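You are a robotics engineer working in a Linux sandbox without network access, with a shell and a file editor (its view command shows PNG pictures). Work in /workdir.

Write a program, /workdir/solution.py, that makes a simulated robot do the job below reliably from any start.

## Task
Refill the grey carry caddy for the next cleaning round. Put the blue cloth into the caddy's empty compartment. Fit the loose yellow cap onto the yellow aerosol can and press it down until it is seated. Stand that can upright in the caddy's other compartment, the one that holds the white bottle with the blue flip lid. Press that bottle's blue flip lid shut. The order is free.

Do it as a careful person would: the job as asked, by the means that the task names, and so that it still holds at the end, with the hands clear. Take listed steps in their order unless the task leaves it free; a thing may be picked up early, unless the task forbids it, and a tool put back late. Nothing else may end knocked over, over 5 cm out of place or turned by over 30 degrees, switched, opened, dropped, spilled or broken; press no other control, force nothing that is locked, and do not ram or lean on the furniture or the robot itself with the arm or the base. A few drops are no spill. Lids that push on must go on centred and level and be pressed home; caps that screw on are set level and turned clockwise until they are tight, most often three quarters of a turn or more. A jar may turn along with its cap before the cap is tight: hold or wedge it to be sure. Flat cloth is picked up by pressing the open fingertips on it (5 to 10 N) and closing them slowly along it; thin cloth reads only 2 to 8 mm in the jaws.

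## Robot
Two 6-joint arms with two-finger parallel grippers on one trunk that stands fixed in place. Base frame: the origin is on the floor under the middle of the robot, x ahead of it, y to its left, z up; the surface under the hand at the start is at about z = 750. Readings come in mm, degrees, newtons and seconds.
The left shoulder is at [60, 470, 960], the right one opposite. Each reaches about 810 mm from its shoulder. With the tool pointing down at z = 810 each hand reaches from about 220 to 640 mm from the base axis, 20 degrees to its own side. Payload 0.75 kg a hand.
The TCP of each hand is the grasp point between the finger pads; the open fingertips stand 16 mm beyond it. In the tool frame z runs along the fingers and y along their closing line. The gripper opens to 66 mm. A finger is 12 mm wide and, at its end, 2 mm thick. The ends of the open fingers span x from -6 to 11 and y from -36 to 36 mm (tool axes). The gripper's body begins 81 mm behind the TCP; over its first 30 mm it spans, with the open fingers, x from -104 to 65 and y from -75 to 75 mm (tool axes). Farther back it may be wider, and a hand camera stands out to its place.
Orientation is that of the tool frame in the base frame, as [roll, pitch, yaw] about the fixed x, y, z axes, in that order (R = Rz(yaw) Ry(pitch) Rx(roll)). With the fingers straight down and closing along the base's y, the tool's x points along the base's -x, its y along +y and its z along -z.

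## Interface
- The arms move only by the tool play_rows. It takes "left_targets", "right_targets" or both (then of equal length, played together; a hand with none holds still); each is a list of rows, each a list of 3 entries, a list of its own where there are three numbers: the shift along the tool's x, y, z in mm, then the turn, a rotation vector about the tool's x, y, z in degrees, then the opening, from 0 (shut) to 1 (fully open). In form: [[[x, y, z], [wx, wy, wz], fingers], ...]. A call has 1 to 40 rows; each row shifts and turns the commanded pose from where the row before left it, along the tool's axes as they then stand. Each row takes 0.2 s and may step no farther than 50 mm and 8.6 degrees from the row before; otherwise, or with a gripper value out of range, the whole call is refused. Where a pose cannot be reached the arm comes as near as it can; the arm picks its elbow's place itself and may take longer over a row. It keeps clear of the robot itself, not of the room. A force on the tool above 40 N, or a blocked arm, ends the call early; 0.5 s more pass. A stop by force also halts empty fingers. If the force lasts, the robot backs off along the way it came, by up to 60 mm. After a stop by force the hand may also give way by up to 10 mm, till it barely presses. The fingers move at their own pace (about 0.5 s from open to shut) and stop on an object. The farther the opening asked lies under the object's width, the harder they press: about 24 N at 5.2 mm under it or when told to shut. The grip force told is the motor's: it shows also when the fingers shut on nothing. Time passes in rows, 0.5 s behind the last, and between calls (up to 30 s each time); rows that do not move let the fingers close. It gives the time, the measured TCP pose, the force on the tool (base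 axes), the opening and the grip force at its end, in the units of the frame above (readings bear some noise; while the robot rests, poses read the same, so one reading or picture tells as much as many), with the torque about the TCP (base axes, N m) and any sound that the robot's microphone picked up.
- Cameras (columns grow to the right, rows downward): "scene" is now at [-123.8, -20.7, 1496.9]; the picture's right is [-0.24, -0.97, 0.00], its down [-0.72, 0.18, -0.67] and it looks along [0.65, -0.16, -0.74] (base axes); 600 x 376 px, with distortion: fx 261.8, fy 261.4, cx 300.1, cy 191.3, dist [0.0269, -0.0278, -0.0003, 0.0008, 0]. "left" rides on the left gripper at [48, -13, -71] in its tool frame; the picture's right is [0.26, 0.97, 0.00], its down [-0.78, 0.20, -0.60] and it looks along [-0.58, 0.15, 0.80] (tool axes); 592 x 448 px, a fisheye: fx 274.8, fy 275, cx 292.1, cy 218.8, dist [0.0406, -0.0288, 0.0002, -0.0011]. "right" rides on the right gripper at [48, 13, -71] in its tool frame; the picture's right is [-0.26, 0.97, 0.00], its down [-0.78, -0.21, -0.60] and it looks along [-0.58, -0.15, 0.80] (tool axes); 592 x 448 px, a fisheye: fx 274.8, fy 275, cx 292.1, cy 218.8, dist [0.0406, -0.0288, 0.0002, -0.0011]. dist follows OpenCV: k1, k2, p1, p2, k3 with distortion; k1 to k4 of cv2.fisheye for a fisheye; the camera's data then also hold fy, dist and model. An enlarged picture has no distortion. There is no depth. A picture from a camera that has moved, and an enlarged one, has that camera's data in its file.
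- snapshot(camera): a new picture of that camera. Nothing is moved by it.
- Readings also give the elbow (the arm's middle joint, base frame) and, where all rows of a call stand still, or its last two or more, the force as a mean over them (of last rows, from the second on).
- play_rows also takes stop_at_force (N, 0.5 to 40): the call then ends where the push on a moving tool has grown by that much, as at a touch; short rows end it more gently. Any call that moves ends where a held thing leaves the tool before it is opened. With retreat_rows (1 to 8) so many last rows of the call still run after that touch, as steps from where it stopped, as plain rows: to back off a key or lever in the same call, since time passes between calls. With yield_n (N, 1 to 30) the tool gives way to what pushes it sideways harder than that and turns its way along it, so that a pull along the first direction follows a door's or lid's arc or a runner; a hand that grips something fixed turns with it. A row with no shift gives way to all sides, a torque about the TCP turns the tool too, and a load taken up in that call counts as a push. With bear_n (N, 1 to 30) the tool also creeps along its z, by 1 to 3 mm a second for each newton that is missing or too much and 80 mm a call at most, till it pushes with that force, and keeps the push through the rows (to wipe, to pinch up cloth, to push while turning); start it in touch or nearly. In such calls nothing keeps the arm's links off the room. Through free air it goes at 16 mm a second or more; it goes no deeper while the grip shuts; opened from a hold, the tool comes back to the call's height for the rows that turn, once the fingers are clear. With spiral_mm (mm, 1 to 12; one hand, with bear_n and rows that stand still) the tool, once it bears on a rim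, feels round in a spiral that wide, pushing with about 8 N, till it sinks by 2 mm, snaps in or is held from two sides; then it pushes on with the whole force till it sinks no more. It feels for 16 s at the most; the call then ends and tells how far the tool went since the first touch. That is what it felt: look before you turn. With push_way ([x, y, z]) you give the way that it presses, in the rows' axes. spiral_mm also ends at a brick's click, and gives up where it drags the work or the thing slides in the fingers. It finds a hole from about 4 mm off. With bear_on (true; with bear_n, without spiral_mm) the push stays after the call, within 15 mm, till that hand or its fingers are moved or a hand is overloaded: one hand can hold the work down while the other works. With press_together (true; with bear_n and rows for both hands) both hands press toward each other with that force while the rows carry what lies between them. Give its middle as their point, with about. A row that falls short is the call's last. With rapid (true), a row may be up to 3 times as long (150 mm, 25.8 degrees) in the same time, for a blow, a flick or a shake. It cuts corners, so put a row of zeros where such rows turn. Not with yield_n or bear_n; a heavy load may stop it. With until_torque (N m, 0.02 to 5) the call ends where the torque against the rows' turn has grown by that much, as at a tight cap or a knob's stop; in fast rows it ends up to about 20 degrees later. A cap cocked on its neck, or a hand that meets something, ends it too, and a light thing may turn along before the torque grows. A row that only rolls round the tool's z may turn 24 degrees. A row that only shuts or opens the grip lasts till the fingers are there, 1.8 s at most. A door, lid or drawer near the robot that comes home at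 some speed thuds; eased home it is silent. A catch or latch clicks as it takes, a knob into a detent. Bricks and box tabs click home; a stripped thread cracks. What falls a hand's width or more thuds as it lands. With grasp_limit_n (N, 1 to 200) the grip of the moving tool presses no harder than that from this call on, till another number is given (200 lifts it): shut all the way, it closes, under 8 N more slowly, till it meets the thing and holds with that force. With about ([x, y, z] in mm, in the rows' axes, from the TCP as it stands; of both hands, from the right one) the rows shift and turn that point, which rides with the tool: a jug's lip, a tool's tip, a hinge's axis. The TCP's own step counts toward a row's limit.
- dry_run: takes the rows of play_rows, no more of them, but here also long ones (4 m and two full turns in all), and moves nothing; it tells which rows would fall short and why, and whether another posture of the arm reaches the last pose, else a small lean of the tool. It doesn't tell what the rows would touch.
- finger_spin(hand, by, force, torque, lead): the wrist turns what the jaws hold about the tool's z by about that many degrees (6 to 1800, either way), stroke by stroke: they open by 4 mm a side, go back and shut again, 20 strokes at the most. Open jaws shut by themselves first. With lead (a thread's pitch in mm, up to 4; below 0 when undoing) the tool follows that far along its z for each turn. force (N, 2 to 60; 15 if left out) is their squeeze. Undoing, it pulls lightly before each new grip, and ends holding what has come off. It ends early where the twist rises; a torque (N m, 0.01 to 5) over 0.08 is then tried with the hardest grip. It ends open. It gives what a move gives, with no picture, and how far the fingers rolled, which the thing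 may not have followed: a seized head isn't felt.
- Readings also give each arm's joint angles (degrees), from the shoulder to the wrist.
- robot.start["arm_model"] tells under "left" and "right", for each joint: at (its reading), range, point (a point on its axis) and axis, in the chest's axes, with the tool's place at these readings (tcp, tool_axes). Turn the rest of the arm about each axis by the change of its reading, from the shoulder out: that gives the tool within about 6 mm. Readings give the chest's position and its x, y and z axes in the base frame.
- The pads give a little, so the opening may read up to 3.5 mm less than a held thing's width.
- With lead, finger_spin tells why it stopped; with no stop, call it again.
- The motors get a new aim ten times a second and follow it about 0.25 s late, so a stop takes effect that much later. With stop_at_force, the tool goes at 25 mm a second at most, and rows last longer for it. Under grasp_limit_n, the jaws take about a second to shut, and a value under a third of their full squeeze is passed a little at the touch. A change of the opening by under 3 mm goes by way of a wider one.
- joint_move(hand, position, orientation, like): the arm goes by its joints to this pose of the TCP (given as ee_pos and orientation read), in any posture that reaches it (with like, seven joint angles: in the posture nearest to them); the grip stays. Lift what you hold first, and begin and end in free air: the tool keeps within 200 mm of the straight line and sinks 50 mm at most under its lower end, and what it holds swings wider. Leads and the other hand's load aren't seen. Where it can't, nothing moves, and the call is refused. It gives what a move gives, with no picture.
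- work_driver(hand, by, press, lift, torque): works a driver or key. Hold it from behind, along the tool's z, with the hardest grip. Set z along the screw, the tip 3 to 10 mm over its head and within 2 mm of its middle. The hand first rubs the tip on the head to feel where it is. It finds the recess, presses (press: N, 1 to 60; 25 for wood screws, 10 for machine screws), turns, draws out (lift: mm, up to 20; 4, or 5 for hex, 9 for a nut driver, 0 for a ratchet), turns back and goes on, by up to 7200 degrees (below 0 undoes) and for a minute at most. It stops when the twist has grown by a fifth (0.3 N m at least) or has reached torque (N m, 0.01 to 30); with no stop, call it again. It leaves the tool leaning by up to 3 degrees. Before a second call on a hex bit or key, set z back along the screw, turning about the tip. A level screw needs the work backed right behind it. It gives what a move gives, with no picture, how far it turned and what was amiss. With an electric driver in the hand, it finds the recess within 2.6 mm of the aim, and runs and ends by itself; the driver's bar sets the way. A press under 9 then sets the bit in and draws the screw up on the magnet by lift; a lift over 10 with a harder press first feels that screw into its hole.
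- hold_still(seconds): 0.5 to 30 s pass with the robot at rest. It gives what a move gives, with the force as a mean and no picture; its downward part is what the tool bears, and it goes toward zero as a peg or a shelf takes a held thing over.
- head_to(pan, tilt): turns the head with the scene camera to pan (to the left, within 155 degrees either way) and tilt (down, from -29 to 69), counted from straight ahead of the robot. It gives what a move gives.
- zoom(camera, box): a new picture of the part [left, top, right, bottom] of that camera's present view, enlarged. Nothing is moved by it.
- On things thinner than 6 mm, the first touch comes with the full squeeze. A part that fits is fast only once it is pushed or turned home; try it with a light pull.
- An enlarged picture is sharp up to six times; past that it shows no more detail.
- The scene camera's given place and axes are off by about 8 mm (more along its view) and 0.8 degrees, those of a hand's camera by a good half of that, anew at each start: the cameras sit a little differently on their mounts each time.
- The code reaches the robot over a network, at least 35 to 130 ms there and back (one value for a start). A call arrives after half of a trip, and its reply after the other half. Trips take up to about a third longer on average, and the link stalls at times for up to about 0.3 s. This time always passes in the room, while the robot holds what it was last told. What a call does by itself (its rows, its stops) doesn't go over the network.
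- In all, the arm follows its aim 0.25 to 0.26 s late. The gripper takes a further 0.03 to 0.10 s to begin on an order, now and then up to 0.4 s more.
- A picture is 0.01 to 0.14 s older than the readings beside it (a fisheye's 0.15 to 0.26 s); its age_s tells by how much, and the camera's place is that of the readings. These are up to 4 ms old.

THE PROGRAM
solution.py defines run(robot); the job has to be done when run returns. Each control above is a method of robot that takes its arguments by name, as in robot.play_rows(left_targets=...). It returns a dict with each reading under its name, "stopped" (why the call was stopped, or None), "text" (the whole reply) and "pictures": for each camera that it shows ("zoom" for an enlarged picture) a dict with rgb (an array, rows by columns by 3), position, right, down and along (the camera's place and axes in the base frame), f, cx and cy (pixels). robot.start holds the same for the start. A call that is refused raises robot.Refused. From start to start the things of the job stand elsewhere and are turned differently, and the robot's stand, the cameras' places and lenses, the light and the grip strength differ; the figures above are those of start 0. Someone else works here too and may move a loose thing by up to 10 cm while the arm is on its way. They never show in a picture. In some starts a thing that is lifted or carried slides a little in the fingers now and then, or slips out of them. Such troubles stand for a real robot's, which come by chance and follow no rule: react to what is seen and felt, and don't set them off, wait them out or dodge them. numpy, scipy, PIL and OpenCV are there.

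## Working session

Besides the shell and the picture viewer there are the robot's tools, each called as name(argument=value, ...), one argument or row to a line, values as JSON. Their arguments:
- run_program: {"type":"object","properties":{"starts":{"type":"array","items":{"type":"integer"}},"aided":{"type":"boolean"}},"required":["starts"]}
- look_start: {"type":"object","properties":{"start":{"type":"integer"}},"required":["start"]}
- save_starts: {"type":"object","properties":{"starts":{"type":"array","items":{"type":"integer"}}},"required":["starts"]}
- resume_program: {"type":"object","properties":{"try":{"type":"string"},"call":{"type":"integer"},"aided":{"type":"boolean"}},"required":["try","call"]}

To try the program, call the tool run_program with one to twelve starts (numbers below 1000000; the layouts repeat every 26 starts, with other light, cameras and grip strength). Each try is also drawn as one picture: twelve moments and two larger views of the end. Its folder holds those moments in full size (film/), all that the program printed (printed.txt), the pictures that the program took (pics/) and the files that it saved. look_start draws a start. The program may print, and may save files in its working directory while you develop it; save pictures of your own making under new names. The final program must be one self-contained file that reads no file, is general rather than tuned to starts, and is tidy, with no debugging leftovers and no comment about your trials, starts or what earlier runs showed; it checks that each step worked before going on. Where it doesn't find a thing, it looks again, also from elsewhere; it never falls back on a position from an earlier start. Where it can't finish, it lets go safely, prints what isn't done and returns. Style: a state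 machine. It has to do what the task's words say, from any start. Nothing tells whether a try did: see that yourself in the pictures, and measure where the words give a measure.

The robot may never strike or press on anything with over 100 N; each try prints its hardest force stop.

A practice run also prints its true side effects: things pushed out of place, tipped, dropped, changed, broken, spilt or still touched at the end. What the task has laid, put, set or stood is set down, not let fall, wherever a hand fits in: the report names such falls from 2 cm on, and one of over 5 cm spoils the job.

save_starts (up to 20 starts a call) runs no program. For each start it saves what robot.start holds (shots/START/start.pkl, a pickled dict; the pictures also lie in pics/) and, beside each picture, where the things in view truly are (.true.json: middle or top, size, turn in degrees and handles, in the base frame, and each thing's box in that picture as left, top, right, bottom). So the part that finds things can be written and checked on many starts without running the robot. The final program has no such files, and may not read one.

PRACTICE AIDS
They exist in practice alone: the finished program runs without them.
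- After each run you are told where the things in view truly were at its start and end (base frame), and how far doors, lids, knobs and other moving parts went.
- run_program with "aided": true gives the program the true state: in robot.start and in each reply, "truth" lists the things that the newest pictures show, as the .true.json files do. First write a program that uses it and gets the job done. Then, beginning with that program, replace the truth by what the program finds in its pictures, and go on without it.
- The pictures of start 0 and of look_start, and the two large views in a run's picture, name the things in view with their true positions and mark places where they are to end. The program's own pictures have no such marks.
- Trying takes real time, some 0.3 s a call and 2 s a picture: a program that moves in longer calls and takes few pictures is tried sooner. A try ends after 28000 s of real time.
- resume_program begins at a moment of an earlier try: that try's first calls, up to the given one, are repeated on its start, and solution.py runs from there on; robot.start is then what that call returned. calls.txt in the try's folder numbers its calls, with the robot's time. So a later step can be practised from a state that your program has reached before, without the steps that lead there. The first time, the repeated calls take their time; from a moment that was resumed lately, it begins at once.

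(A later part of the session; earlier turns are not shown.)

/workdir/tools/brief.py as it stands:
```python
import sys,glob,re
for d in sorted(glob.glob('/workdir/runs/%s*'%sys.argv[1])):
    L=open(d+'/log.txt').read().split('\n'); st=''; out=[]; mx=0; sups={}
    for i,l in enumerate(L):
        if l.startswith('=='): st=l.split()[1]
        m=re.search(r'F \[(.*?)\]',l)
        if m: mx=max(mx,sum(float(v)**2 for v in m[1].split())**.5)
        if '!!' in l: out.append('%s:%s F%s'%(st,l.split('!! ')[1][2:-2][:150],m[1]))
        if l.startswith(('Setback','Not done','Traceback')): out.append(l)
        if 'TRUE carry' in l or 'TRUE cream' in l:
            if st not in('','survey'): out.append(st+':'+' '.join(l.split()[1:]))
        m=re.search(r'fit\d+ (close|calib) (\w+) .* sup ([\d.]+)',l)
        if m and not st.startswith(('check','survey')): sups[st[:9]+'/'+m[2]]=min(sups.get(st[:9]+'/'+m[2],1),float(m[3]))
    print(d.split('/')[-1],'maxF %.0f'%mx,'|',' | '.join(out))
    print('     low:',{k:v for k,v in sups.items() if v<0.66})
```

run_program(
  starts=[69,70,71,72,73,74,75,76,77,78,79,80],
  aided=true,
)

```text
start 69: the program ran to its end; ended at 256 s after 173 calls; force stops 0; side effects: none; picture: runs/035_start69/film.png
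truly, at the start (base frame, mm): cleaning cloth middle [320.0, -452.0, 753.0], its own corners [[183.0, -332.0, 753.0], [200.0, -588.0, 753.0], [457.0, -572.0, 754.0], [440.0, -315.0, 755.0]], 100% lying open; caddy top [331.0, -90.0, 755.0], turned -90.0 degrees; furniture polish can middle [254.0, 321.0, 847.0], turned 113.0 degrees; cream cleaner flip lid middle [482.0, -201.0, 977.0], turned to 120.0 degrees (shut 0.0, open 150.0); carry caddy middle [390.0, -90.0, 856.0], turned -90.0 degrees; cream cleaner middle [448.0, -200.0, 857.0], turned -90.0 degrees; lid middle [370.0, 270.0, 776.0], turned -90.0 degrees; spare bin bag middle [508.0, 125.0, 761.0]
truly, at the end (base frame, mm): cleaning cloth middle [332.0, -94.0, 786.0], its own corners [[292.0, -184.0, 757.0], [358.0, -176.0, 757.0], [330.0, -19.0, 758.0], [289.0, -47.0, 757.0]], 23% lying open; caddy top [332.0, -90.0, 755.0], turned -90.0 degrees; furniture polish can middle [459.0, 25.0, 852.0], turned 109.0 degrees; cream cleaner flip lid middle [448.0, -201.0, 965.0], turned to -0.0 degrees (shut 0.0, open 150.0)
truly, parts that move: cream cleaner flip lid turns from 0 (shut) to 150 (open) degrees: 120 at the start, -0 to 120 on the way, -0 at the end; spray bottle trigger turns from 0 (shut) to 20 (open) degrees: -0 at the start, -0 to -0 on the way, -0 at the end

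start 70: the program ran to its end; ended at 223 s after 172 calls; force stops 0; side effects: none; picture: runs/035_start70/film.png
truly, at the start (base frame, mm): cleaning cloth middle [320.0, -402.0, 753.0], its own corners [[182.0, -282.0, 753.0], [199.0, -538.0, 753.0], [457.0, -522.0, 754.0], [440.0, -265.0, 755.0]], 100% lying open; caddy top [331.0, -40.0, 755.0], turned -90.0 degrees; furniture polish can middle [334.0, 236.0, 847.0], turned 19.0 degrees; cream cleaner flip lid middle [482.0, -151.0, 977.0], turned to 120.0 degrees (shut 0.0, open 150.0); cream cleaner middle [448.0, -150.0, 857.0], turned -90.0 degrees; carry caddy middle [390.0, -40.0, 856.0], turned -90.0 degrees; lid middle [370.0, 320.0, 776.0], turned -90.0 degrees
truly, at the end (base frame, mm): cleaning cloth middle [327.0, -67.0, 787.0], its own corners [[281.0, -123.0, 757.0], [381.0, -128.0, 758.0], [382.0, -34.0, 764.0], [281.0, -41.0, 758.0]], 25% lying open; caddy top [332.0, -40.0, 755.0], turned -90.0 degrees; furniture polish can middle [459.0, 76.0, 852.0], turned -5.0 degrees; cream cleaner flip lid middle [448.0, -152.0, 965.0], turned to -0.0 degrees (shut 0.0, open 150.0)
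truly, parts that move: cream cleaner flip lid turns from 0 (shut) to 150 (open) degrees: 120 at the start, -0 to 120 on the way, -0 at the end; spray bottle trigger turns from 0 (shut) to 20 (open) degrees: -0 at the start, -0 to -0 on the way, -0 at the end

start 71: the program ran to its end; ended at 237 s after 168 calls; force stops 0; side effects: none; picture: runs/035_start71/film.png
truly, at the start (base frame, mm): cleaning cloth middle [370.0, -452.0, 753.0], its own corners [[232.0, -332.0, 753.0], [249.0, -588.0, 753.0], [507.0, -572.0, 754.0], [490.0, -315.0, 755.0]], 100% lying open; caddy top [381.0, -90.0, 755.0], turned -90.0 degrees; furniture polish can middle [271.0, 298.0, 847.0], turned 70.0 degrees; cream cleaner flip lid middle [532.0, -201.0, 977.0], turned to 120.0 degrees (shut 0.0, open 150.0); carry caddy middle [440.0, -90.0, 856.0], turned -90.0 degrees; cream cleaner middle [498.0, -200.0, 857.0], turned -90.0 degrees; lid middle [420.0, 270.0, 776.0], turned -90.0 degrees
truly, at the end (base frame, mm): cleaning cloth middle [371.0, -124.0, 790.0], its own corners [[334.0, -165.0, 757.0], [369.0, -156.0, 759.0], [432.0, -124.0, 758.0], [330.0, -147.0, 767.0]], 21% lying open; caddy top [382.0, -90.0, 755.0], turned -90.0 degrees; furniture polish can middle [514.0, 24.0, 853.0], turned 74.0 degrees; cream cleaner flip lid middle [498.0, -201.0, 965.0], turned to -0.0 degrees (shut 0.0, open 150.0)
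truly, parts that move: cream cleaner flip lid turns from 0 (shut) to 150 (open) degrees: 120 at the start, -0 to 120 on the way, -0 at the end; spray bottle trigger turns from 0 (shut) to 20 (open) degrees: -0 at the start, -0 to -0 on the way, -0 at the end

start 72: the program ran to its end; ended at 225 s after 163 calls; force stops 0; side effects: none; picture: runs/035_start72/film.png
truly, at the start (base frame, mm): cleaning cloth middle [370.0, -452.0, 753.0], its own corners [[233.0, -332.0, 753.0], [250.0, -588.0, 753.0], [507.0, -572.0, 754.0], [490.0, -315.0, 755.0]], 100% lying open; caddy top [381.0, -90.0, 755.0], turned -90.0 degrees; furniture polish can middle [245.0, 117.0, 847.0], turned 95.0 degrees; cream cleaner flip lid middle [532.0, -201.0, 977.0], turned to 120.0 degrees (shut 0.0, open 150.0); cream cleaner middle [498.0, -200.0, 857.0], turned -90.0 degrees; carry caddy middle [440.0, -90.0, 856.0], turned -90.0 degrees; lid middle [420.0, 270.0, 776.0], turned -90.0 degrees
truly, at the end (base frame, mm): cleaning cloth middle [378.0, -139.0, 789.0], its own corners [[363.0, -175.0, 757.0], [421.0, -178.0, 758.0], [391.0, -119.0, 757.0], [331.0, -127.0, 759.0]], 17% lying open; furniture polish can middle [503.0, 27.0, 852.0], turned 109.0 degrees; cream cleaner flip lid middle [498.0, -201.0, 965.0], turned to -0.0 degrees (shut 0.0, open 150.0)
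truly, parts that move: cream cleaner flip lid turns from 0 (shut) to 150 (open) degrees: 120 at the start, -0 to 120 on the way, -0 at the end; spray bottle trigger turns from 0 (shut) to 20 (open) degrees: -0 at the start, -0 to -0 on the way, -0 at the end

start 73: the program ran to its end; ended at 230 s after 168 calls; force stops 0; side effects: none; picture: runs/035_start73/film.png
truly, at the start (base frame, mm): cleaning cloth middle [320.0, -452.0, 753.0], its own corners [[183.0, -332.0, 753.0], [200.0, -588.0, 753.0], [457.0, -572.0, 754.0], [440.0, -315.0, 755.0]], 100% lying open; caddy top [331.0, -90.0, 755.0], turned -90.0 degrees; furniture polish can middle [348.0, 177.0, 847.0], turned -104.0 degrees; cream cleaner flip lid middle [482.0, -201.0, 977.0], turned to 120.0 degrees (shut 0.0, open 150.0); cream cleaner middle [448.0, -200.0, 857.0], turned -90.0 degrees; carry caddy middle [390.0, -90.0, 856.0], turned -90.0 degrees; lid middle [370.0, 270.0, 776.0], turned -90.0 degrees
truly, at the end (base frame, mm): cleaning cloth middle [324.0, -111.0, 787.0], its own corners [[293.0, -166.0, 757.0], [373.0, -178.0, 758.0], [377.0, -73.0, 759.0], [282.0, -76.0, 758.0]], 22% lying open; caddy top [332.0, -90.0, 755.0], turned -90.0 degrees; furniture polish can middle [455.0, 26.0, 852.0], turned -128.0 degrees; cream cleaner flip lid middle [448.0, -201.0, 965.0], turned to -0.0 degrees (shut 0.0, open 150.0)
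truly, parts that move: cream cleaner flip lid turns from 0 (shut) to 150 (open) degrees: 120 at the start, -0 to 120 on the way, -0 at the end; spray bottle trigger turns from 0 (shut) to 20 (open) degrees: -0 at the start, -0 to -0 on the way, -0 at the end

start 74: the program ran to its end; ended at 253 s after 202 calls; force stops 0; side effects: none; picture: runs/035_start74/film.png
truly, at the start (base frame, mm): cleaning cloth middle [320.0, -402.0, 753.0], its own corners [[182.0, -282.0, 753.0], [199.0, -538.0, 753.0], [457.0, -522.0, 754.0], [440.0, -265.0, 755.0]], 100% lying open; caddy top [332.0, -40.0, 755.0], turned -90.0 degrees; furniture polish can middle [384.0, 242.0, 847.0], turned -12.0 degrees; cream cleaner flip lid middle [482.0, -151.0, 977.0], turned to 120.0 degrees (shut 0.0, open 150.0); cream cleaner middle [448.0, -151.0, 857.0], turned -90.0 degrees; carry caddy middle [390.0, -40.0, 856.0], turned -90.0 degrees; lid middle [370.0, 320.0, 776.0], turned -90.0 degrees
truly, at the end (base frame, mm): cleaning cloth middle [320.0, -86.0, 791.0], its own corners [[279.0, -72.0, 770.0], [370.0, -102.0, 757.0], [355.0, -112.0, 757.0], [303.0, 3.0, 762.0]], 18% lying open; caddy top [331.0, -40.0, 755.0], turned -90.0 degrees; furniture polish can middle [463.0, 78.0, 853.0], turned -46.0 degrees; cream cleaner flip lid middle [447.0, -151.0, 965.0], turned to -0.0 degrees (shut 0.0, open 150.0)
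truly, parts that move: cream cleaner flip lid turns from 0 (shut) to 150 (open) degrees: 120 at the start, -0 to 120 on the way, -0 at the end; spray bottle trigger turns from 0 (shut) to 20 (open) degrees: -0 at the start, -0 to -0 on the way, -0 at the end

start 75: the program ran to its end; ended at 307 s after 219 calls; force stops 0; side effects: none; picture: runs/035_start75/film.png
truly, at the start (base frame, mm): cleaning cloth middle [370.0, -402.0, 753.0], its own corners [[233.0, -282.0, 753.0], [250.0, -538.0, 753.0], [507.0, -522.0, 754.0], [490.0, -265.0, 755.0]], 100% lying open; caddy top [381.0, -40.0, 755.0], turned -90.0 degrees; furniture polish can middle [246.0, 210.0, 847.0], turned -27.0 degrees; cream cleaner flip lid middle [532.0, -151.0, 977.0], turned to 120.0 degrees (shut 0.0, open 150.0); cream cleaner middle [498.0, -150.0, 857.0], turned -90.0 degrees; carry caddy middle [440.0, -40.0, 856.0], turned -90.0 degrees; lid middle [420.0, 320.0, 776.0], turned -90.0 degrees
truly, at the end (base frame, mm): cleaning cloth middle [369.0, -127.0, 787.0], its own corners [[385.0, -194.0, 757.0], [370.0, -191.0, 762.0], [407.0, -144.0, 757.0], [332.0, -118.0, 758.0]], 20% lying open; furniture polish can middle [505.0, 75.0, 853.0], turned -13.0 degrees; cream cleaner flip lid middle [498.0, -151.0, 965.0], turned to -0.0 degrees (shut 0.0, open 150.0)
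truly, parts that move: cream cleaner flip lid turns from 0 (shut) to 150 (open) degrees: 120 at the start, -0 to 120 on the way, -0 at the end; spray bottle trigger turns from 0 (shut) to 20 (open) degrees: -0 at the start, -0 to -0 on the way, -0 at the end
Setback in pick_can: the capped can has shifted in the fingers.

start 76: the program ran to its end; ended at 231 s after 175 calls; force stops 0; side effects: none; picture: runs/035_start76/film.png
truly, at the start (base frame, mm): cleaning cloth middle [370.0, -502.0, 753.0], its own corners [[232.0, -382.0, 753.0], [249.0, -638.0, 753.0], [507.0, -622.0, 754.0], [490.0, -365.0, 755.0]], 100% lying open; caddy top [381.0, -140.0, 755.0], turned -90.0 degrees; furniture polish can middle [248.0, 105.0, 847.0], turned 25.0 degrees; cream cleaner flip lid middle [532.0, -251.0, 977.0], turned to 120.0 degrees (shut 0.0, open 150.0); cream cleaner middle [498.0, -250.0, 857.0], turned -90.0 degrees; carry caddy middle [440.0, -140.0, 856.0], turned -90.0 degrees
truly, at the end (base frame, mm): cleaning cloth middle [373.0, -147.0, 791.0], its own corners [[349.0, -212.0, 757.0], [412.0, -175.0, 757.0], [404.0, -165.0, 758.0], [345.0, -93.0, 761.0]], 20% lying open; caddy top [382.0, -140.0, 755.0], turned -90.0 degrees; furniture polish can middle [510.0, -24.0, 853.0], turned 50.0 degrees; cream cleaner flip lid middle [498.0, -251.0, 965.0], turned to -0.0 degrees (shut 0.0, open 150.0)
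truly, parts that move: cream cleaner flip lid turns from 0 (shut) to 150 (open) degrees: 120 at the start, -0 to 120 on the way, -0 at the end; spray bottle trigger turns from 0 (shut) to 20 (open) degrees: -0 at the start, -0 to -0 on the way, -0 at the end

start 77: the program ran to its end; ended at 248 s after 177 calls; force stops 0; side effects: none; picture: runs/035_start77/film.png
truly, at the start (base frame, mm): cleaning cloth middle [320.0, -502.0, 753.0], its own corners [[183.0, -382.0, 753.0], [200.0, -638.0, 753.0], [457.0, -622.0, 754.0], [440.0, -365.0, 755.0]], 100% lying open; caddy top [331.0, -140.0, 755.0], turned -90.0 degrees; furniture polish can middle [231.0, 268.0, 847.0], turned -179.0 degrees; caddy top [448.0, -139.0, 755.0], turned -90.0 degrees; cream cleaner flip lid middle [482.0, -251.0, 977.0], turned to 120.0 degrees (shut 0.0, open 150.0); cream cleaner middle [448.0, -250.0, 857.0], turned -90.0 degrees; carry caddy middle [390.0, -140.0, 856.0], turned -90.0 degrees
truly, at the end (base frame, mm): cleaning cloth middle [323.0, -136.0, 789.0], its own corners [[300.0, -184.0, 757.0], [334.0, -216.0, 757.0], [382.0, -67.0, 758.0], [291.0, -91.0, 761.0]], 20% lying open; caddy top [332.0, -140.0, 755.0], turned -90.0 degrees; furniture polish can middle [449.0, -21.0, 853.0], turned 180.0 degrees; cream cleaner flip lid middle [448.0, -251.0, 965.0], turned to -0.0 degrees (shut 0.0, open 150.0); cream cleaner middle [449.0, -251.0, 857.0], turned -90.0 degrees
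truly, parts that move: cream cleaner flip lid turns from 0 (shut) to 150 (open) degrees: 120 at the start, -0 to 120 on the way, -0 at the end; spray bottle trigger turns from 0 (shut) to 20 (open) degrees: -0 at the start, -0 to -0 on the way, -0 at the end

start 78: the program ran to its end; ended at 226 s after 170 calls; force stops 0; side effects: none; picture: runs/035_start78/film.png
truly, at the start (base frame, mm): cleaning cloth middle [320.0, -452.0, 753.0], its own corners [[182.0, -332.0, 753.0], [199.0, -588.0, 753.0], [457.0, -572.0, 754.0], [440.0, -315.0, 755.0]], 100% lying open; caddy top [332.0, -90.0, 755.0], turned -90.0 degrees; furniture polish can middle [360.0, 166.0, 847.0], turned 116.0 degrees; cream cleaner flip lid middle [482.0, -201.0, 977.0], turned to 120.0 degrees (shut 0.0, open 150.0); cream cleaner middle [448.0, -201.0, 857.0], turned -90.0 degrees; carry caddy middle [390.0, -90.0, 856.0], turned -90.0 degrees; lid middle [370.0, 270.0, 776.0], turned -90.0 degrees
truly, at the end (base frame, mm): cleaning cloth middle [326.0, -105.0, 787.0], its own corners [[295.0, -172.0, 757.0], [337.0, -166.0, 758.0], [359.0, -120.0, 757.0], [281.0, -103.0, 757.0]], 19% lying open; caddy top [332.0, -90.0, 755.0], turned -90.0 degrees; furniture polish can middle [465.0, 26.0, 852.0], turned 96.0 degrees; cream cleaner flip lid middle [448.0, -201.0, 965.0], turned to -0.0 degrees (shut 0.0, open 150.0)
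truly, parts that move: cream cleaner flip lid turns from 0 (shut) to 150 (open) degrees: 120 at the start, -0 to 120 on the way, -0 at the end; spray bottle trigger turns from 0 (shut) to 20 (open) degrees: -0 at the start, -0 to -0 on the way, -0 at the end

start 79: the program ran to its end; ended at 251 s after 173 calls; force stops 0; side effects: none; picture: runs/035_start79/film.png
truly, at the start (base frame, mm): cleaning cloth middle [320.0, -502.0, 753.0], its own corners [[183.0, -382.0, 753.0], [200.0, -638.0, 753.0], [457.0, -622.0, 754.0], [440.0, -365.0, 755.0]], 100% lying open; caddy top [331.0, -140.0, 755.0], turned -90.0 degrees; furniture polish can middle [338.0, 102.0, 847.0], turned 39.0 degrees; cream cleaner flip lid middle [482.0, -251.0, 977.0], turned to 120.0 degrees (shut 0.0, open 150.0); cream cleaner middle [448.0, -250.0, 857.0], turned -90.0 degrees; carry caddy middle [390.0, -140.0, 856.0], turned -90.0 degrees
truly, at the end (base frame, mm): cleaning cloth middle [326.0, -152.0, 788.0], its own corners [[292.0, -211.0, 757.0], [373.0, -197.0, 758.0], [381.0, -139.0, 758.0], [281.0, -120.0, 759.0]], 19% lying open; caddy top [332.0, -140.0, 755.0], turned -90.0 degrees; furniture polish can middle [456.0, -23.0, 852.0], turned 30.0 degrees; cream cleaner flip lid middle [448.0, -251.0, 964.0], turned to -0.0 degrees (shut 0.0, open 150.0); cream cleaner middle [448.0, -250.0, 857.0], turned -90.0 degrees
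truly, parts that move: cream cleaner flip lid turns from 0 (shut) to 150 (open) degrees: 120 at the start, -0 to 120 on the way, -0 at the end; spray bottle trigger turns from 0 (shut) to 20 (open) degrees: -0 at the start, -0 to -0 on the way, -0 at the end

start 80: the program ran to its end; ended at 243 s after 173 calls; force stops 0; side effects: none; picture: runs/035_start80/film.png
truly, at the start (base frame, mm): cleaning cloth middle [370.0, -502.0, 753.0], its own corners [[233.0, -382.0, 753.0], [250.0, -638.0, 753.0], [507.0, -622.0, 754.0], [490.0, -365.0, 755.0]], 100% lying open; caddy top [381.0, -140.0, 755.0], turned -90.0 degrees; furniture polish can middle [305.0, 93.0, 847.0], turned 49.0 degrees; cream cleaner flip lid middle [532.0, -251.0, 977.0], turned to 120.0 degrees (shut 0.0, open 150.0); cream cleaner middle [498.0, -250.0, 857.0], turned -90.0 degrees; carry caddy middle [440.0, -140.0, 856.0], turned -90.0 degrees
truly, at the end (base frame, mm): cleaning cloth middle [375.0, -138.0, 788.0], its own corners [[385.0, -156.0, 758.0], [399.0, -163.0, 760.0], [429.0, -96.0, 760.0], [350.0, -102.0, 760.0]], 19% lying open; caddy top [382.0, -140.0, 755.0], turned -90.0 degrees; furniture polish can middle [508.0, -24.0, 853.0], turned 55.0 degrees; cream cleaner flip lid middle [498.0, -252.0, 965.0], turned to -0.0 degrees (shut 0.0, open 150.0)
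truly, parts that move: cream cleaner flip lid turns from 0 (shut) to 150 (open) degrees: 120 at the start, -0 to 120 on the way, -0 at the end; spray bottle trigger turns from 0 (shut) to 20 (open) degrees: -0 at the start, -0 to -0 on the way, -0 at the end
```

```bash
cd /workdir; python3 tools/brief.py 035 | sed -E 's/shut_lid:(cream cleaner|carry caddy) \[[^]]*\] tilt 0 \| //g' | cut -c1-260; for s in 74 75; do grep -E "^==|weigh" runs/035_start$s/log.txt | grep -vE "survey|check" | awk '{printf "%s %s|", $2, $3}'; echo; done; grep -A28 "== pick_can" runs/035_start75/log.txt | grep -v "TRUE lid" | sed -n 18,30p | cut -c1-150
```

```text
035_start69 maxF 23 | shut_lid:heard: click F10  0  6 | fit_cap:heard: snap F 0 -1 19
     low: {'pick_can/capped_can': 0.59, 'stand_can/capped_can': 0.56}
035_start70 maxF 23 | shut_lid:heard: click F6 1 5 | fit_cap:heard: snap F 3  0 15
     low: {'pick_can/capped_can': 0.59, 'stand_can/capped_can': 0.49}
035_start71 maxF 27 | shut_lid:heard: click F 2 -1  6 | fit_cap:heard: snap F-2  3 18
     low: {'pick_can/capped_can': 0.57, 'stand_can/capped_can': 0.59}
035_start72 maxF 28 | shut_lid:heard: click F4 1 6 | fit_cap:heard: snap F 3 -6 17
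     low: {'pick_can/capped_can': 0.59, 'stand_can/capped_can': 0.6}
035_start73 maxF 23 | shut_lid:heard: click F16  3  3 | fit_cap:heard: snap F 3 -2 14
     low: {'stand_can/capped_can': 0.59}
035_start74 maxF 25 | shut_lid:heard: click F7 2 5 | press_cap:heard: snap F 6 -4 19
     low: {}
035_start75 maxF 25 | shut_lid:heard: click F 5  1 -2 | fit_cap:heard: snap F 3 -3 19 | Setback in pick_can: the capped can has shifted in the fingers.
     low: {'pick_can/capped_can': 0.64, 'stand_can/capped_can': 0.52}
035_start76 maxF 34 | shut_lid:heard: click F1 0 6 | fit_cap:heard: snap F 2 -4 14
     low: {'shut_lid/flip_top': 0.57, 'pick_can/capped_can': 0.49, 'stand_can/capped_can': 0.5}
035_start77 maxF 22 | shut_lid:heard: click F4 0 7 | fit_cap:heard: snap F 0  0 18
     low: {'pick_can/capped_can': 0.59}
035_start78 maxF 24 | shut_lid:heard: click F9 1 4 | fit_cap:heard: snap F 6 -6 18
     low: {'pick_can/capped_can': 0.59, 'stand_can/capped_can': 0.6}
035_start79 maxF 26 | shut_lid:heard: click F3 0 5 | fit_cap:heard: snap F  8 -11  17
     low: {'pick_can/capped_can': 0.55, 'stand_can/capped_can': 0.57}
035_start80 maxF 29 | shut_lid:heard: click F 6 -1  3 | fit_cap:heard: snap F 5 -8 14
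     low: {'pick_can/capped_can': 0.6, 'stand_can/capped_can': 0.62}
shut_lid 9s|pick_cloth 37s|stow_cloth 62s|pick_cap 86s|slide 0.0|bring_cap 116s|slide 0.0|fit_cap 119s|slide 0.0|slide 0.0|slide 0.0|slide 0.0|press_cap 161s|pick_can 194s|slide 0.0|stand_can 220s|slide 0.0|slide 0.0|slide 0.0|
shut_lid 9s|pick_cloth 38s|stow_cloth 65s|pick_cap 90s|slide 0.0|bring_cap 122s|slide 0.0|fit_cap 126s|slide 0.9|slide 0.8|slide 0.8|pick_can 164s|slide 29.8|recover 195s|slide 29.8|pick_can 231s|slide 0.0|stand_can 262s|slide 0.0|slide 0.0|slide 0.0|
      fit60 close capped_can [241.8 209.4 747.8] tilt [   0.1    0.  -156.8] sup 0.75 vis 0.73 moved [-0.   0.1  0.1]
   #125 188s l9 [247.0, 212.0, 901.6] [-174   69   65] F [4 0 6] g 65.9  
   #126 188s l2 [244.7, 211.6, 900.2] [-174   69   65] F [4 1 5] g 65.9  
      fit61 close capped_can [242.7 211.1 747.4] tilt [   0.1   -0.  -156.8] sup 0.66 vis 0.68 moved [ 1.   1.7 -0.5]
   #128 191s l2 [243.9, 211.4, 900.0] [-175   70   65] F [0 2 7] g 55.9  
   #129 192s l1 [243.9, 211.4, 900.0] [-175   70   65] F [ 0 -1  7] g 55.7  
         TRUE furniture polish can [244. 213. 958.] tilt 1
   #130 195s l11 [243.3, 212.0, 1040.7] [-174   69   66] F [  0  -2 -13] g 54.5  
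      fit62 close capped_can [241.3 213.7 859.1] tilt [   0.     1.  -156.7] sup 0.79 vis 0.50 moved [-0.   0.9 -1. ]
      weigh slide 29.8 0.79
Setback in pick_can: the capped can has shifted in the fingers.
--
== pick_can 231s
```

```bash
cd /workdir && ls && wc -l src/*.py && cat build.sh && cat src/a_geometry.py src/b_fit.py
```

```text
bak
build.sh
exp1.py
exp10.py
exp2.py
exp3.py
exp4.py
exp5.py
exp6.py
exp7.py
exp8.py
exp9.py
pics
runs
shots
solution.py
src
start0
tools
view
  201 src/a_geometry.py
  166 src/b_fit.py
  170 src/c_models.py
  222 src/d_find.py
  284 src/e_robot.py
   78 src/f_plan.py
  218 src/g_job.py
  429 src/h_job.py
  101 src/z_dev.py
 1869 total
#!/bin/bash
# build.sh [final | dev | experiment.py]
cd /workdir
case "$1" in
  final) cat src/[a-y]_*.py > solution.py;;
  dev) cat src/[a-y]_*.py src/z_dev.py > solution.py;;
  *) cat src/[a-y]_*.py "$1" src/z_dev.py > solution.py;;
esac
python3 -c "import ast;ast.parse(open('/workdir/solution.py').read())"
from contextlib import suppress

import cv2
import numpy as np
from scipy.spatial import cKDTree
from scipy.spatial.transform import Rotation

AHEAD, LEFT, UP = np.eye(3)
TABLE_Z = 750.0


# ---------------------------------------------------------------- geometry

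def vec(*values):
    return np.array(values, dtype=float)


def norm(v):
    return float(np.linalg.norm(v))


def unit(v):
    return v / np.maximum(np.linalg.norm(v, axis=-1, keepdims=True), 1e-9)


def turn(rotvec):
    """Rotation matrix of a rotation vector in degrees."""
    return Rotation.from_rotvec(rotvec, degrees=True).as_matrix()


def turn_vector(matrix):
    return Rotation.from_matrix(matrix).as_rotvec(degrees=True)


def turn_onto(a, b):
    """Smallest rotation that takes direction a to direction b."""
    return turn(unit(np.cross(a, b)) * angle_between(a, b))


def angle_between(a, b):
    return float(np.degrees(np.arctan2(norm(np.cross(a, b)), np.dot(a, b))))


def heading(azimuth):
    return vec(np.cos(np.radians(azimuth)), np.sin(np.radians(azimuth)), 0.0)


def azimuth_of(v):
    return float(np.degrees(np.arctan2(v[1], v[0])))


def wrap(angle, period=360.0):
    return (angle + period / 2) % period - period / 2


def tool_axes(azimuth, tilt=0.0):
    """Fingers down, swung by `tilt` toward `azimuth`; the hand camera looks that way too."""
    return turn(UP * azimuth) @ turn(vec(0, -tilt, 0)) @ np.diag([-1.0, 1.0, -1.0])


def rest_axes(axis):
    """The axes of a round thing that rests on its foot, side or head, whichever is nearest to this axis."""
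    return turn(UP * azimuth_of(axis)) @ turn(LEFT * 90 * round(angle_between(axis, UP) / 90))


class Pose:
    """A place `p` and axes `R` (columns)."""

    def __init__(self, p, R=None):
        self.p = np.array(p, dtype=float)
        self.R = np.eye(3) if R is None else np.array(R, dtype=float)

    def __matmul__(self, other):
        return Pose(self.place(other.p), self.R @ other.R)

    def inverse(self):
        return Pose(-self.R.T @ self.p, self.R.T)

    def place(self, points):
        return np.asarray(points, dtype=float) @ self.R.T + self.p

    def local(self, points):
        return (np.asarray(points, dtype=float) - self.p) @ self.R

    def shifted(self, shift):
        return Pose(self.p + shift, self.R)

    @property
    def axis(self):
        return self.R[:, 2]

    @property
    def yaw(self):
        return azimuth_of(self.R[:, 0])


def turned_about(point, rotation):
    """The motion that turns everything about this point."""
    return Pose(point - rotation @ point, rotation)


# ---------------------------------------------------------------- pictures

class Lens:
    """Maps points in a camera's axes to pixels."""

    def __init__(self, picture):
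        self.model, self.dist = picture.get("model"), picture.get("dist")
        self.focal = vec(picture["f"], picture.get("fy", picture["f"]))
        self.centre = vec(picture["cx"], picture["cy"])
        self.size = vec(*np.shape(picture["rgb"])[1::-1])

    def project(self, points):
        x, y, z = np.moveaxis(points, -1, 0)
        k = self.dist
        if self.model == "fisheye":
            r = np.hypot(x, y) + 1e-9
            t = np.minimum(np.arctan2(r, z), 1.4)
            scale = t * (1 + k[0] * t ** 2 + k[1] * t ** 4 + k[2] * t ** 6 + k[3] * t ** 8) / r
            a, b = x * scale, y * scale
        else:
            a, b = x / np.maximum(z, 1e-3), y / np.maximum(z, 1e-3)
            if self.model is not None:
                r2 = np.minimum(a * a + b * b, 2.2)
                scale = 1 + k[0] * r2 + k[1] * r2 ** 2 + k[4] * r2 ** 3
                a, b = (a * scale + 2 * k[2] * a * b + k[3] * (r2 + 2 * a * a),
                        b * scale + 2 * k[3] * a * b + k[2] * (r2 + 2 * b * b))
        return np.stack([a, b], axis=-1) * self.focal + self.centre


def camera_pose(picture):
    u, _, v = np.linalg.svd(np.array([picture[k] for k in ("right", "down", "along")], dtype=float).T)
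    return Pose(picture["position"], u @ v)


class View:
    """A picture, freed of its colour cast, with the pose of its camera and the cones in which that is blind."""

    def __init__(self, picture, cast=1.0, pose=None, blind=()):
        self.lens, self.blind = Lens(picture), blind
        self.pose = camera_pose(picture) if pose is None else pose
        self.rgb = cv2.GaussianBlur(np.asarray(picture["rgb"], dtype=np.float32) / np.float32(cast), (0, 0), 0.7)
        self.usable = np.ones(self.rgb.shape[:2], dtype=np.uint8)
        if self.lens.model == "fisheye":
            rows, columns = np.indices(self.usable.shape)
            self.usable[np.hypot(columns - picture["cx"], rows - picture["cy"]) > 1.09 * picture["f"]] = 0

    def project(self, points):
        return self.lens.project(self.pose.local(points))

    def sample(self, points):
        """Colours at these points, and whether each lies in the usable part of the picture."""
        uv = np.clip(self.project(points), -9.0, 9999.0).astype(np.float32)
        flat = uv.reshape(-1, 2)
        padded = np.pad(flat, ((0, -len(flat) % 512), (0, 0))).reshape(-1, 512, 2)
        colour = cv2.remap(self.rgb, padded, None, cv2.INTER_LINEAR, borderMode=cv2.BORDER_REPLICATE)
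        seen = cv2.remap(self.usable, padded, None, cv2.INTER_NEAREST)
        seen = seen.ravel()[:len(flat)].reshape(uv.shape[:-1]) > 0
        for planes in self.blind:
            seen &= (unit(self.pose.local(points)) @ planes.T).max(axis=-1) > 0.008
        return colour.reshape(-1, 3)[:len(flat)].reshape(uv.shape[:-1] + (3,)), seen


def shadow(points):
    """The planes that bound what a convex thing hides from a camera, in whose axes its points are given."""
    rays = unit(points)
    corners = rays[cv2.convexHull((rays[:, :2] / rays[:, 2:]).astype(np.float32), returnPoints=False).ravel()]
    normals = unit(np.cross(corners, np.roll(corners, 1, axis=0)))
    return -normals * np.sign(normals @ rays.mean(axis=0))[:, None]


def colour_cast(picture):
    """The colour that grey things have in this picture."""
    pixels = cv2.blur(np.asarray(picture["rgb"], dtype=np.float32), (3, 3)).reshape(-1, 3)
    top = pixels.max(axis=1)
    grey = pixels[(top > 70) & (top < 245) & (top - pixels.min(axis=1) < 0.38 * top)]
    return np.median(grey / grey.mean(axis=1, keepdims=True), axis=0) if len(grey) > 500 else np.ones(3)


def ramp(value, low, high):
    return np.clip((value - low) / (high - low), 0.0, 1.0)


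def yellowness(rgb):
    r, g, b = np.moveaxis(rgb, -1, 0)
    return ramp((np.minimum(r, g) - b) / (np.maximum(r, g) + 12.0), 0.15, 0.6)


def blueness(rgb):
    """The deep blue of the bottle's collar and lid."""
    r, g, b = np.moveaxis(rgb, -1, 0)
    return ramp((b - r) / (b + 8.0), 0.2, 0.5) * ramp((b - g) / (b + 8.0), 0.26, 0.36)


def is_cloth(rgb):
    r, g, b = np.moveaxis(rgb, -1, 0)
    return (b > 25) & (r < 0.64 * b) & (g > 0.645 * b) & (g < 0.85 * b)


def brightness(rgb):
    return np.log(rgb.mean(axis=-1) + 8.0)


# ---------------------------------------------------------------- fitting outlines to pictures

class Outline:
    """Edge points of a model: place, direction of the edge, and the side on which its colour fades."""

    def __init__(self, eye, parts):
        parts = [part for part in parts if len(part[1])]
        self.colour = np.concatenate([np.full(len(p), COLOURS.index(c)) for c, p, _, _ in parts])
        self.points = np.concatenate([p for _, p, _, _ in parts])
        self.along = unit(np.concatenate([np.broadcast_to(t, p.shape) for _, p, t, _ in parts]))
        outward = np.concatenate([np.broadcast_to(o, p.shape) for _, p, _, o in parts])
        across = unit(np.cross(self.points - eye, self.along))
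        self.across = across * np.sign(np.sum(across * outward, axis=1))[:, None]


def darkness(rgb):
    return np.clip(rgb.max(axis=-1), 0.0, 90.0) / -50.0


def contrast(rgb):
    """Marks edges that may show as any change of colour."""
    return np.zeros(rgb.shape[:-1], dtype=np.float32)


COLOURS = [yellowness, blueness, brightness, darkness, contrast]


def line(colour, start, end, outward, count):
    start, end = np.asarray(start, dtype=float), np.asarray(end, dtype=float)
    return colour, start + np.linspace(0, 1, count)[:, None] * (end - start), end - start, np.asarray(outward, float)


def arc(colour, radius, z, middle, half_angle, outward, count):
    """Part of a circle round the model's axis; `outward` is (radial, axial)."""
    a = middle + np.linspace(-half_angle, half_angle, count)
    radial = np.stack([np.cos(a), np.sin(a), 0 * a], axis=1)
    return colour, radial * radius + UP * z, np.cross(UP, radial), radial * outward[0] + UP * outward[1]


def facing(eye, radius):
    """Middle and half width of the side of a cylinder that faces the eye."""
    return np.arctan2(eye[1], eye[0]), np.arccos(min(radius / max(np.hypot(eye[0], eye[1]), 1e-6), 1.0))


def cylinder_sides(colour, eye, radius, low, high, count, taper=0.0):
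    """Both silhouette lines of a cylinder whose radius shrinks by `taper` for each mm of height."""
    middle, half = facing(eye, radius - taper * eye[2])
    if half < 0.2:
        return []
    sides = [heading(np.degrees(middle + s * half)) for s in (-1, 1)]
    return [line(colour, side * (radius - taper * low) + UP * low, side * (radius - taper * high) + UP * high,
                 side, count) for side in sides]


def rounded_edge(colour, eye, radius, top, fillet, count, slopes=(0.1, 1.7)):
    """Silhouette of a cylinder's rounded top edge, where its surface faces upward by an angle within `slopes`."""
    a = np.arctan2(eye[1], eye[0]) + np.pi + np.linspace(-np.pi, np.pi, count, endpoint=False)
    radial = np.stack([np.cos(a), np.sin(a), 0 * a], axis=1)
    core = radial * (radius - fillet) + UP * (top - fillet)
    out, up = np.sum((eye - core) * radial, axis=1), (eye - core)[:, 2]
    slope = np.arctan2(up, out) - np.where(up > 0, 1, -1) * np.arccos(np.minimum(fillet / np.hypot(out, up), 1.0))
    keep = (slope > slopes[0]) & (slope < slopes[1])
    normal = radial * np.cos(slope)[:, None] + UP * np.sin(slope)[:, None]
    return colour, (core + normal * fillet)[keep], np.cross(UP, radial)[keep], normal[keep]


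def channels(outline, rgb):
    """Each edge point's own colour measure; the first axis of `rgb` runs over the points."""
    values = np.zeros(rgb.shape[:-1], dtype=np.float32)
    for index in np.unique(outline.colour):
        values[outline.colour == index] = COLOURS[index](rgb[outline.colour == index])
    return values


def find_edges(view, pose, outline, reach):
    """Offset (mm) and strength of the model's edge near each outline point, and which points are in view."""
    points, across, along = pose.place(outline.points), outline.across @ pose.R.T, outline.along @ pose.R.T
    pixel = 1.0 / np.maximum(np.linalg.norm(view.project(points + across) - view.project(points), axis=1), 1e-3)
    step = np.maximum(0.75 * pixel, reach / 14.0)
    ticks = np.arange(-17, 18)
    grid = (points[:, None, None] + (step[:, None] * ticks)[..., None, None] * across[:, None, None]
            + (step[:, None, None, None] * vec(-2, 0, 2)[:, None]) * along[:, None, None])
    rgb, seen = view.sample(grid)
    rgb, seen = rgb.mean(axis=2), seen.all(axis=2)
    values = channels(outline, rgb)
    fall = (values[:, :-4] + values[:, 1:-3] - values[:, 3:-1] - values[:, 4:]) / 2
    change = np.linalg.norm(np.sqrt(rgb[:, 1:-3] + 4) - np.sqrt(rgb[:, 3:-1] + 4), axis=2)
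    fall = np.where((outline.colour == COLOURS.index(contrast))[:, None], 0.15 * change, fall)
    fall = np.where(seen[:, :-4] & seen[:, 4:], np.maximum(fall, 0.0), 0.0)
    response = np.sqrt(fall) * change
    distance = ticks[2:-2] * step[:, None] / np.maximum(reach, 2.5 * step)[:, None]
    best = 1 + np.argmax((response * np.exp(-distance ** 2) * (np.abs(distance) < 1.2))[:, 1:-1], axis=1)
    rows = np.arange(len(best))
    before, peak, after = (response[rows, best + i] for i in (-1, 0, 1))
    offset = (ticks[2:-2][best] + np.clip(0.5 * (after - before) / np.maximum(2 * peak - before - after, 1e-6), -1, 1))
    strength = np.where(peak >= np.maximum(before, after), fall[rows, best], 0.0)
    return offset * step, strength, seen[:, 14:21].all(axis=1), pixel


class Fit:
    """A fitted pose, the share of its visible outline that the pictures confirm, and the share that is visible."""

    def __init__(self, pose, support, visible):
        self.pose, self.support, self.visible = pose, support, visible

    def weight(self):
        """The support, which counts for less where little is visible."""
        return self.support * min(self.visible, 0.6)


def refine(views, model, pose, spread, reaches=(5, 4, 3, 2, 1.5, 1), prior=None):
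    """Fits the model's outline to edges; `spread` is the prior's freedom (x, y, z in mm, three turns in degrees)."""
    prior = pose if prior is None else prior
    support = visible = 0.0
    for reach in reaches:
        found = []
        for view in views:
            eye = pose.local(view.pose.p)
            outline = Outline(eye, model(eye))
            offset, strength, seen, pixel = find_edges(view, pose, outline, reach)
            arm, across = outline.points @ pose.R.T, outline.across @ pose.R.T
            found.append((np.hstack([across, np.radians(np.cross(arm, across))]), offset,
                          np.clip(strength / 0.12 - 0.3, 0.0, 1.0) * seen, seen, pixel))
        jacobian, offset, weight, seen, pixel = (np.concatenate(column) for column in zip(*found))
        noise = np.maximum(0.8 * pixel, 0.2)
        drift = np.concatenate([pose.p - prior.p, turn_vector(pose.R @ prior.R.T)])
        stiffness = np.diag(1.0 / np.asarray(spread, dtype=float) ** 2)
        move = np.zeros(6)
        for width in (1.2, 0.9, 0.7, 0.5, 0.5):
            error = (offset - jacobian @ move) / np.maximum(width * reach, 2.5 * noise)
            w = weight * np.maximum(1 - error ** 2, 0.0) ** 2 / (3 * noise) ** 2
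            move = np.linalg.solve((jacobian.T * w) @ jacobian + stiffness, (jacobian.T * w) @ offset - stiffness @ drift)
        pose = Pose(pose.p + move[:3], turn(move[3:]) @ pose.R)
        agrees = (np.abs(offset - jacobian @ move) < np.maximum(2 * noise, 0.7)) & (weight > 0.5)
        support, visible = agrees.sum() / max(seen.sum(), 0.3 * len(seen)), seen.mean()
    return Fit(pose, support, visible)


def outline_scores(view, model, pose, shifts, width, ceiling=0.6):
    """How well the colours fall off across the outline when the model is moved by each of the shifts."""
    eye = pose.local(view.pose.p)
    outline = Outline(eye, model(eye))
    points, across = pose.place(outline.points), outline.across @ pose.R.T * width
    inner, seen = view.sample((points - across)[:, None] + shifts)
    outer, seen_too = view.sample((points + across)[:, None] + shifts)
    fall = np.clip(channels(outline, inner) - channels(outline, outer), -0.3 * ceiling, ceiling) / ceiling
    change = 0.4 * ramp(np.linalg.norm(np.sqrt(inner + 4) - np.sqrt(outer + 4), axis=2), 0.3, 2.5)
    fall = np.where((outline.colour == COLOURS.index(contrast))[:, None], change, fall)
    seen &= seen_too
    return (fall * seen).sum(axis=0) / np.maximum(seen.sum(axis=0), 0.6 * len(points))


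def level_grid(radius, step):
    ticks = np.arange(-round(radius / step), round(radius / step) + 1) * float(step)
    return np.array([(x, y, 0.0) for x in ticks for y in ticks])


def peaks(scores, places, count, apart):
    """Indices of the best scores whose places lie well apart."""
    scores, chosen = scores.copy(), []
    while len(chosen) < count and scores.max() > 0:
        chosen.append(int(np.argmax(scores)))
        scores[np.linalg.norm(places - places[chosen[-1]], axis=1) < apart] = 0
    return chosen
```

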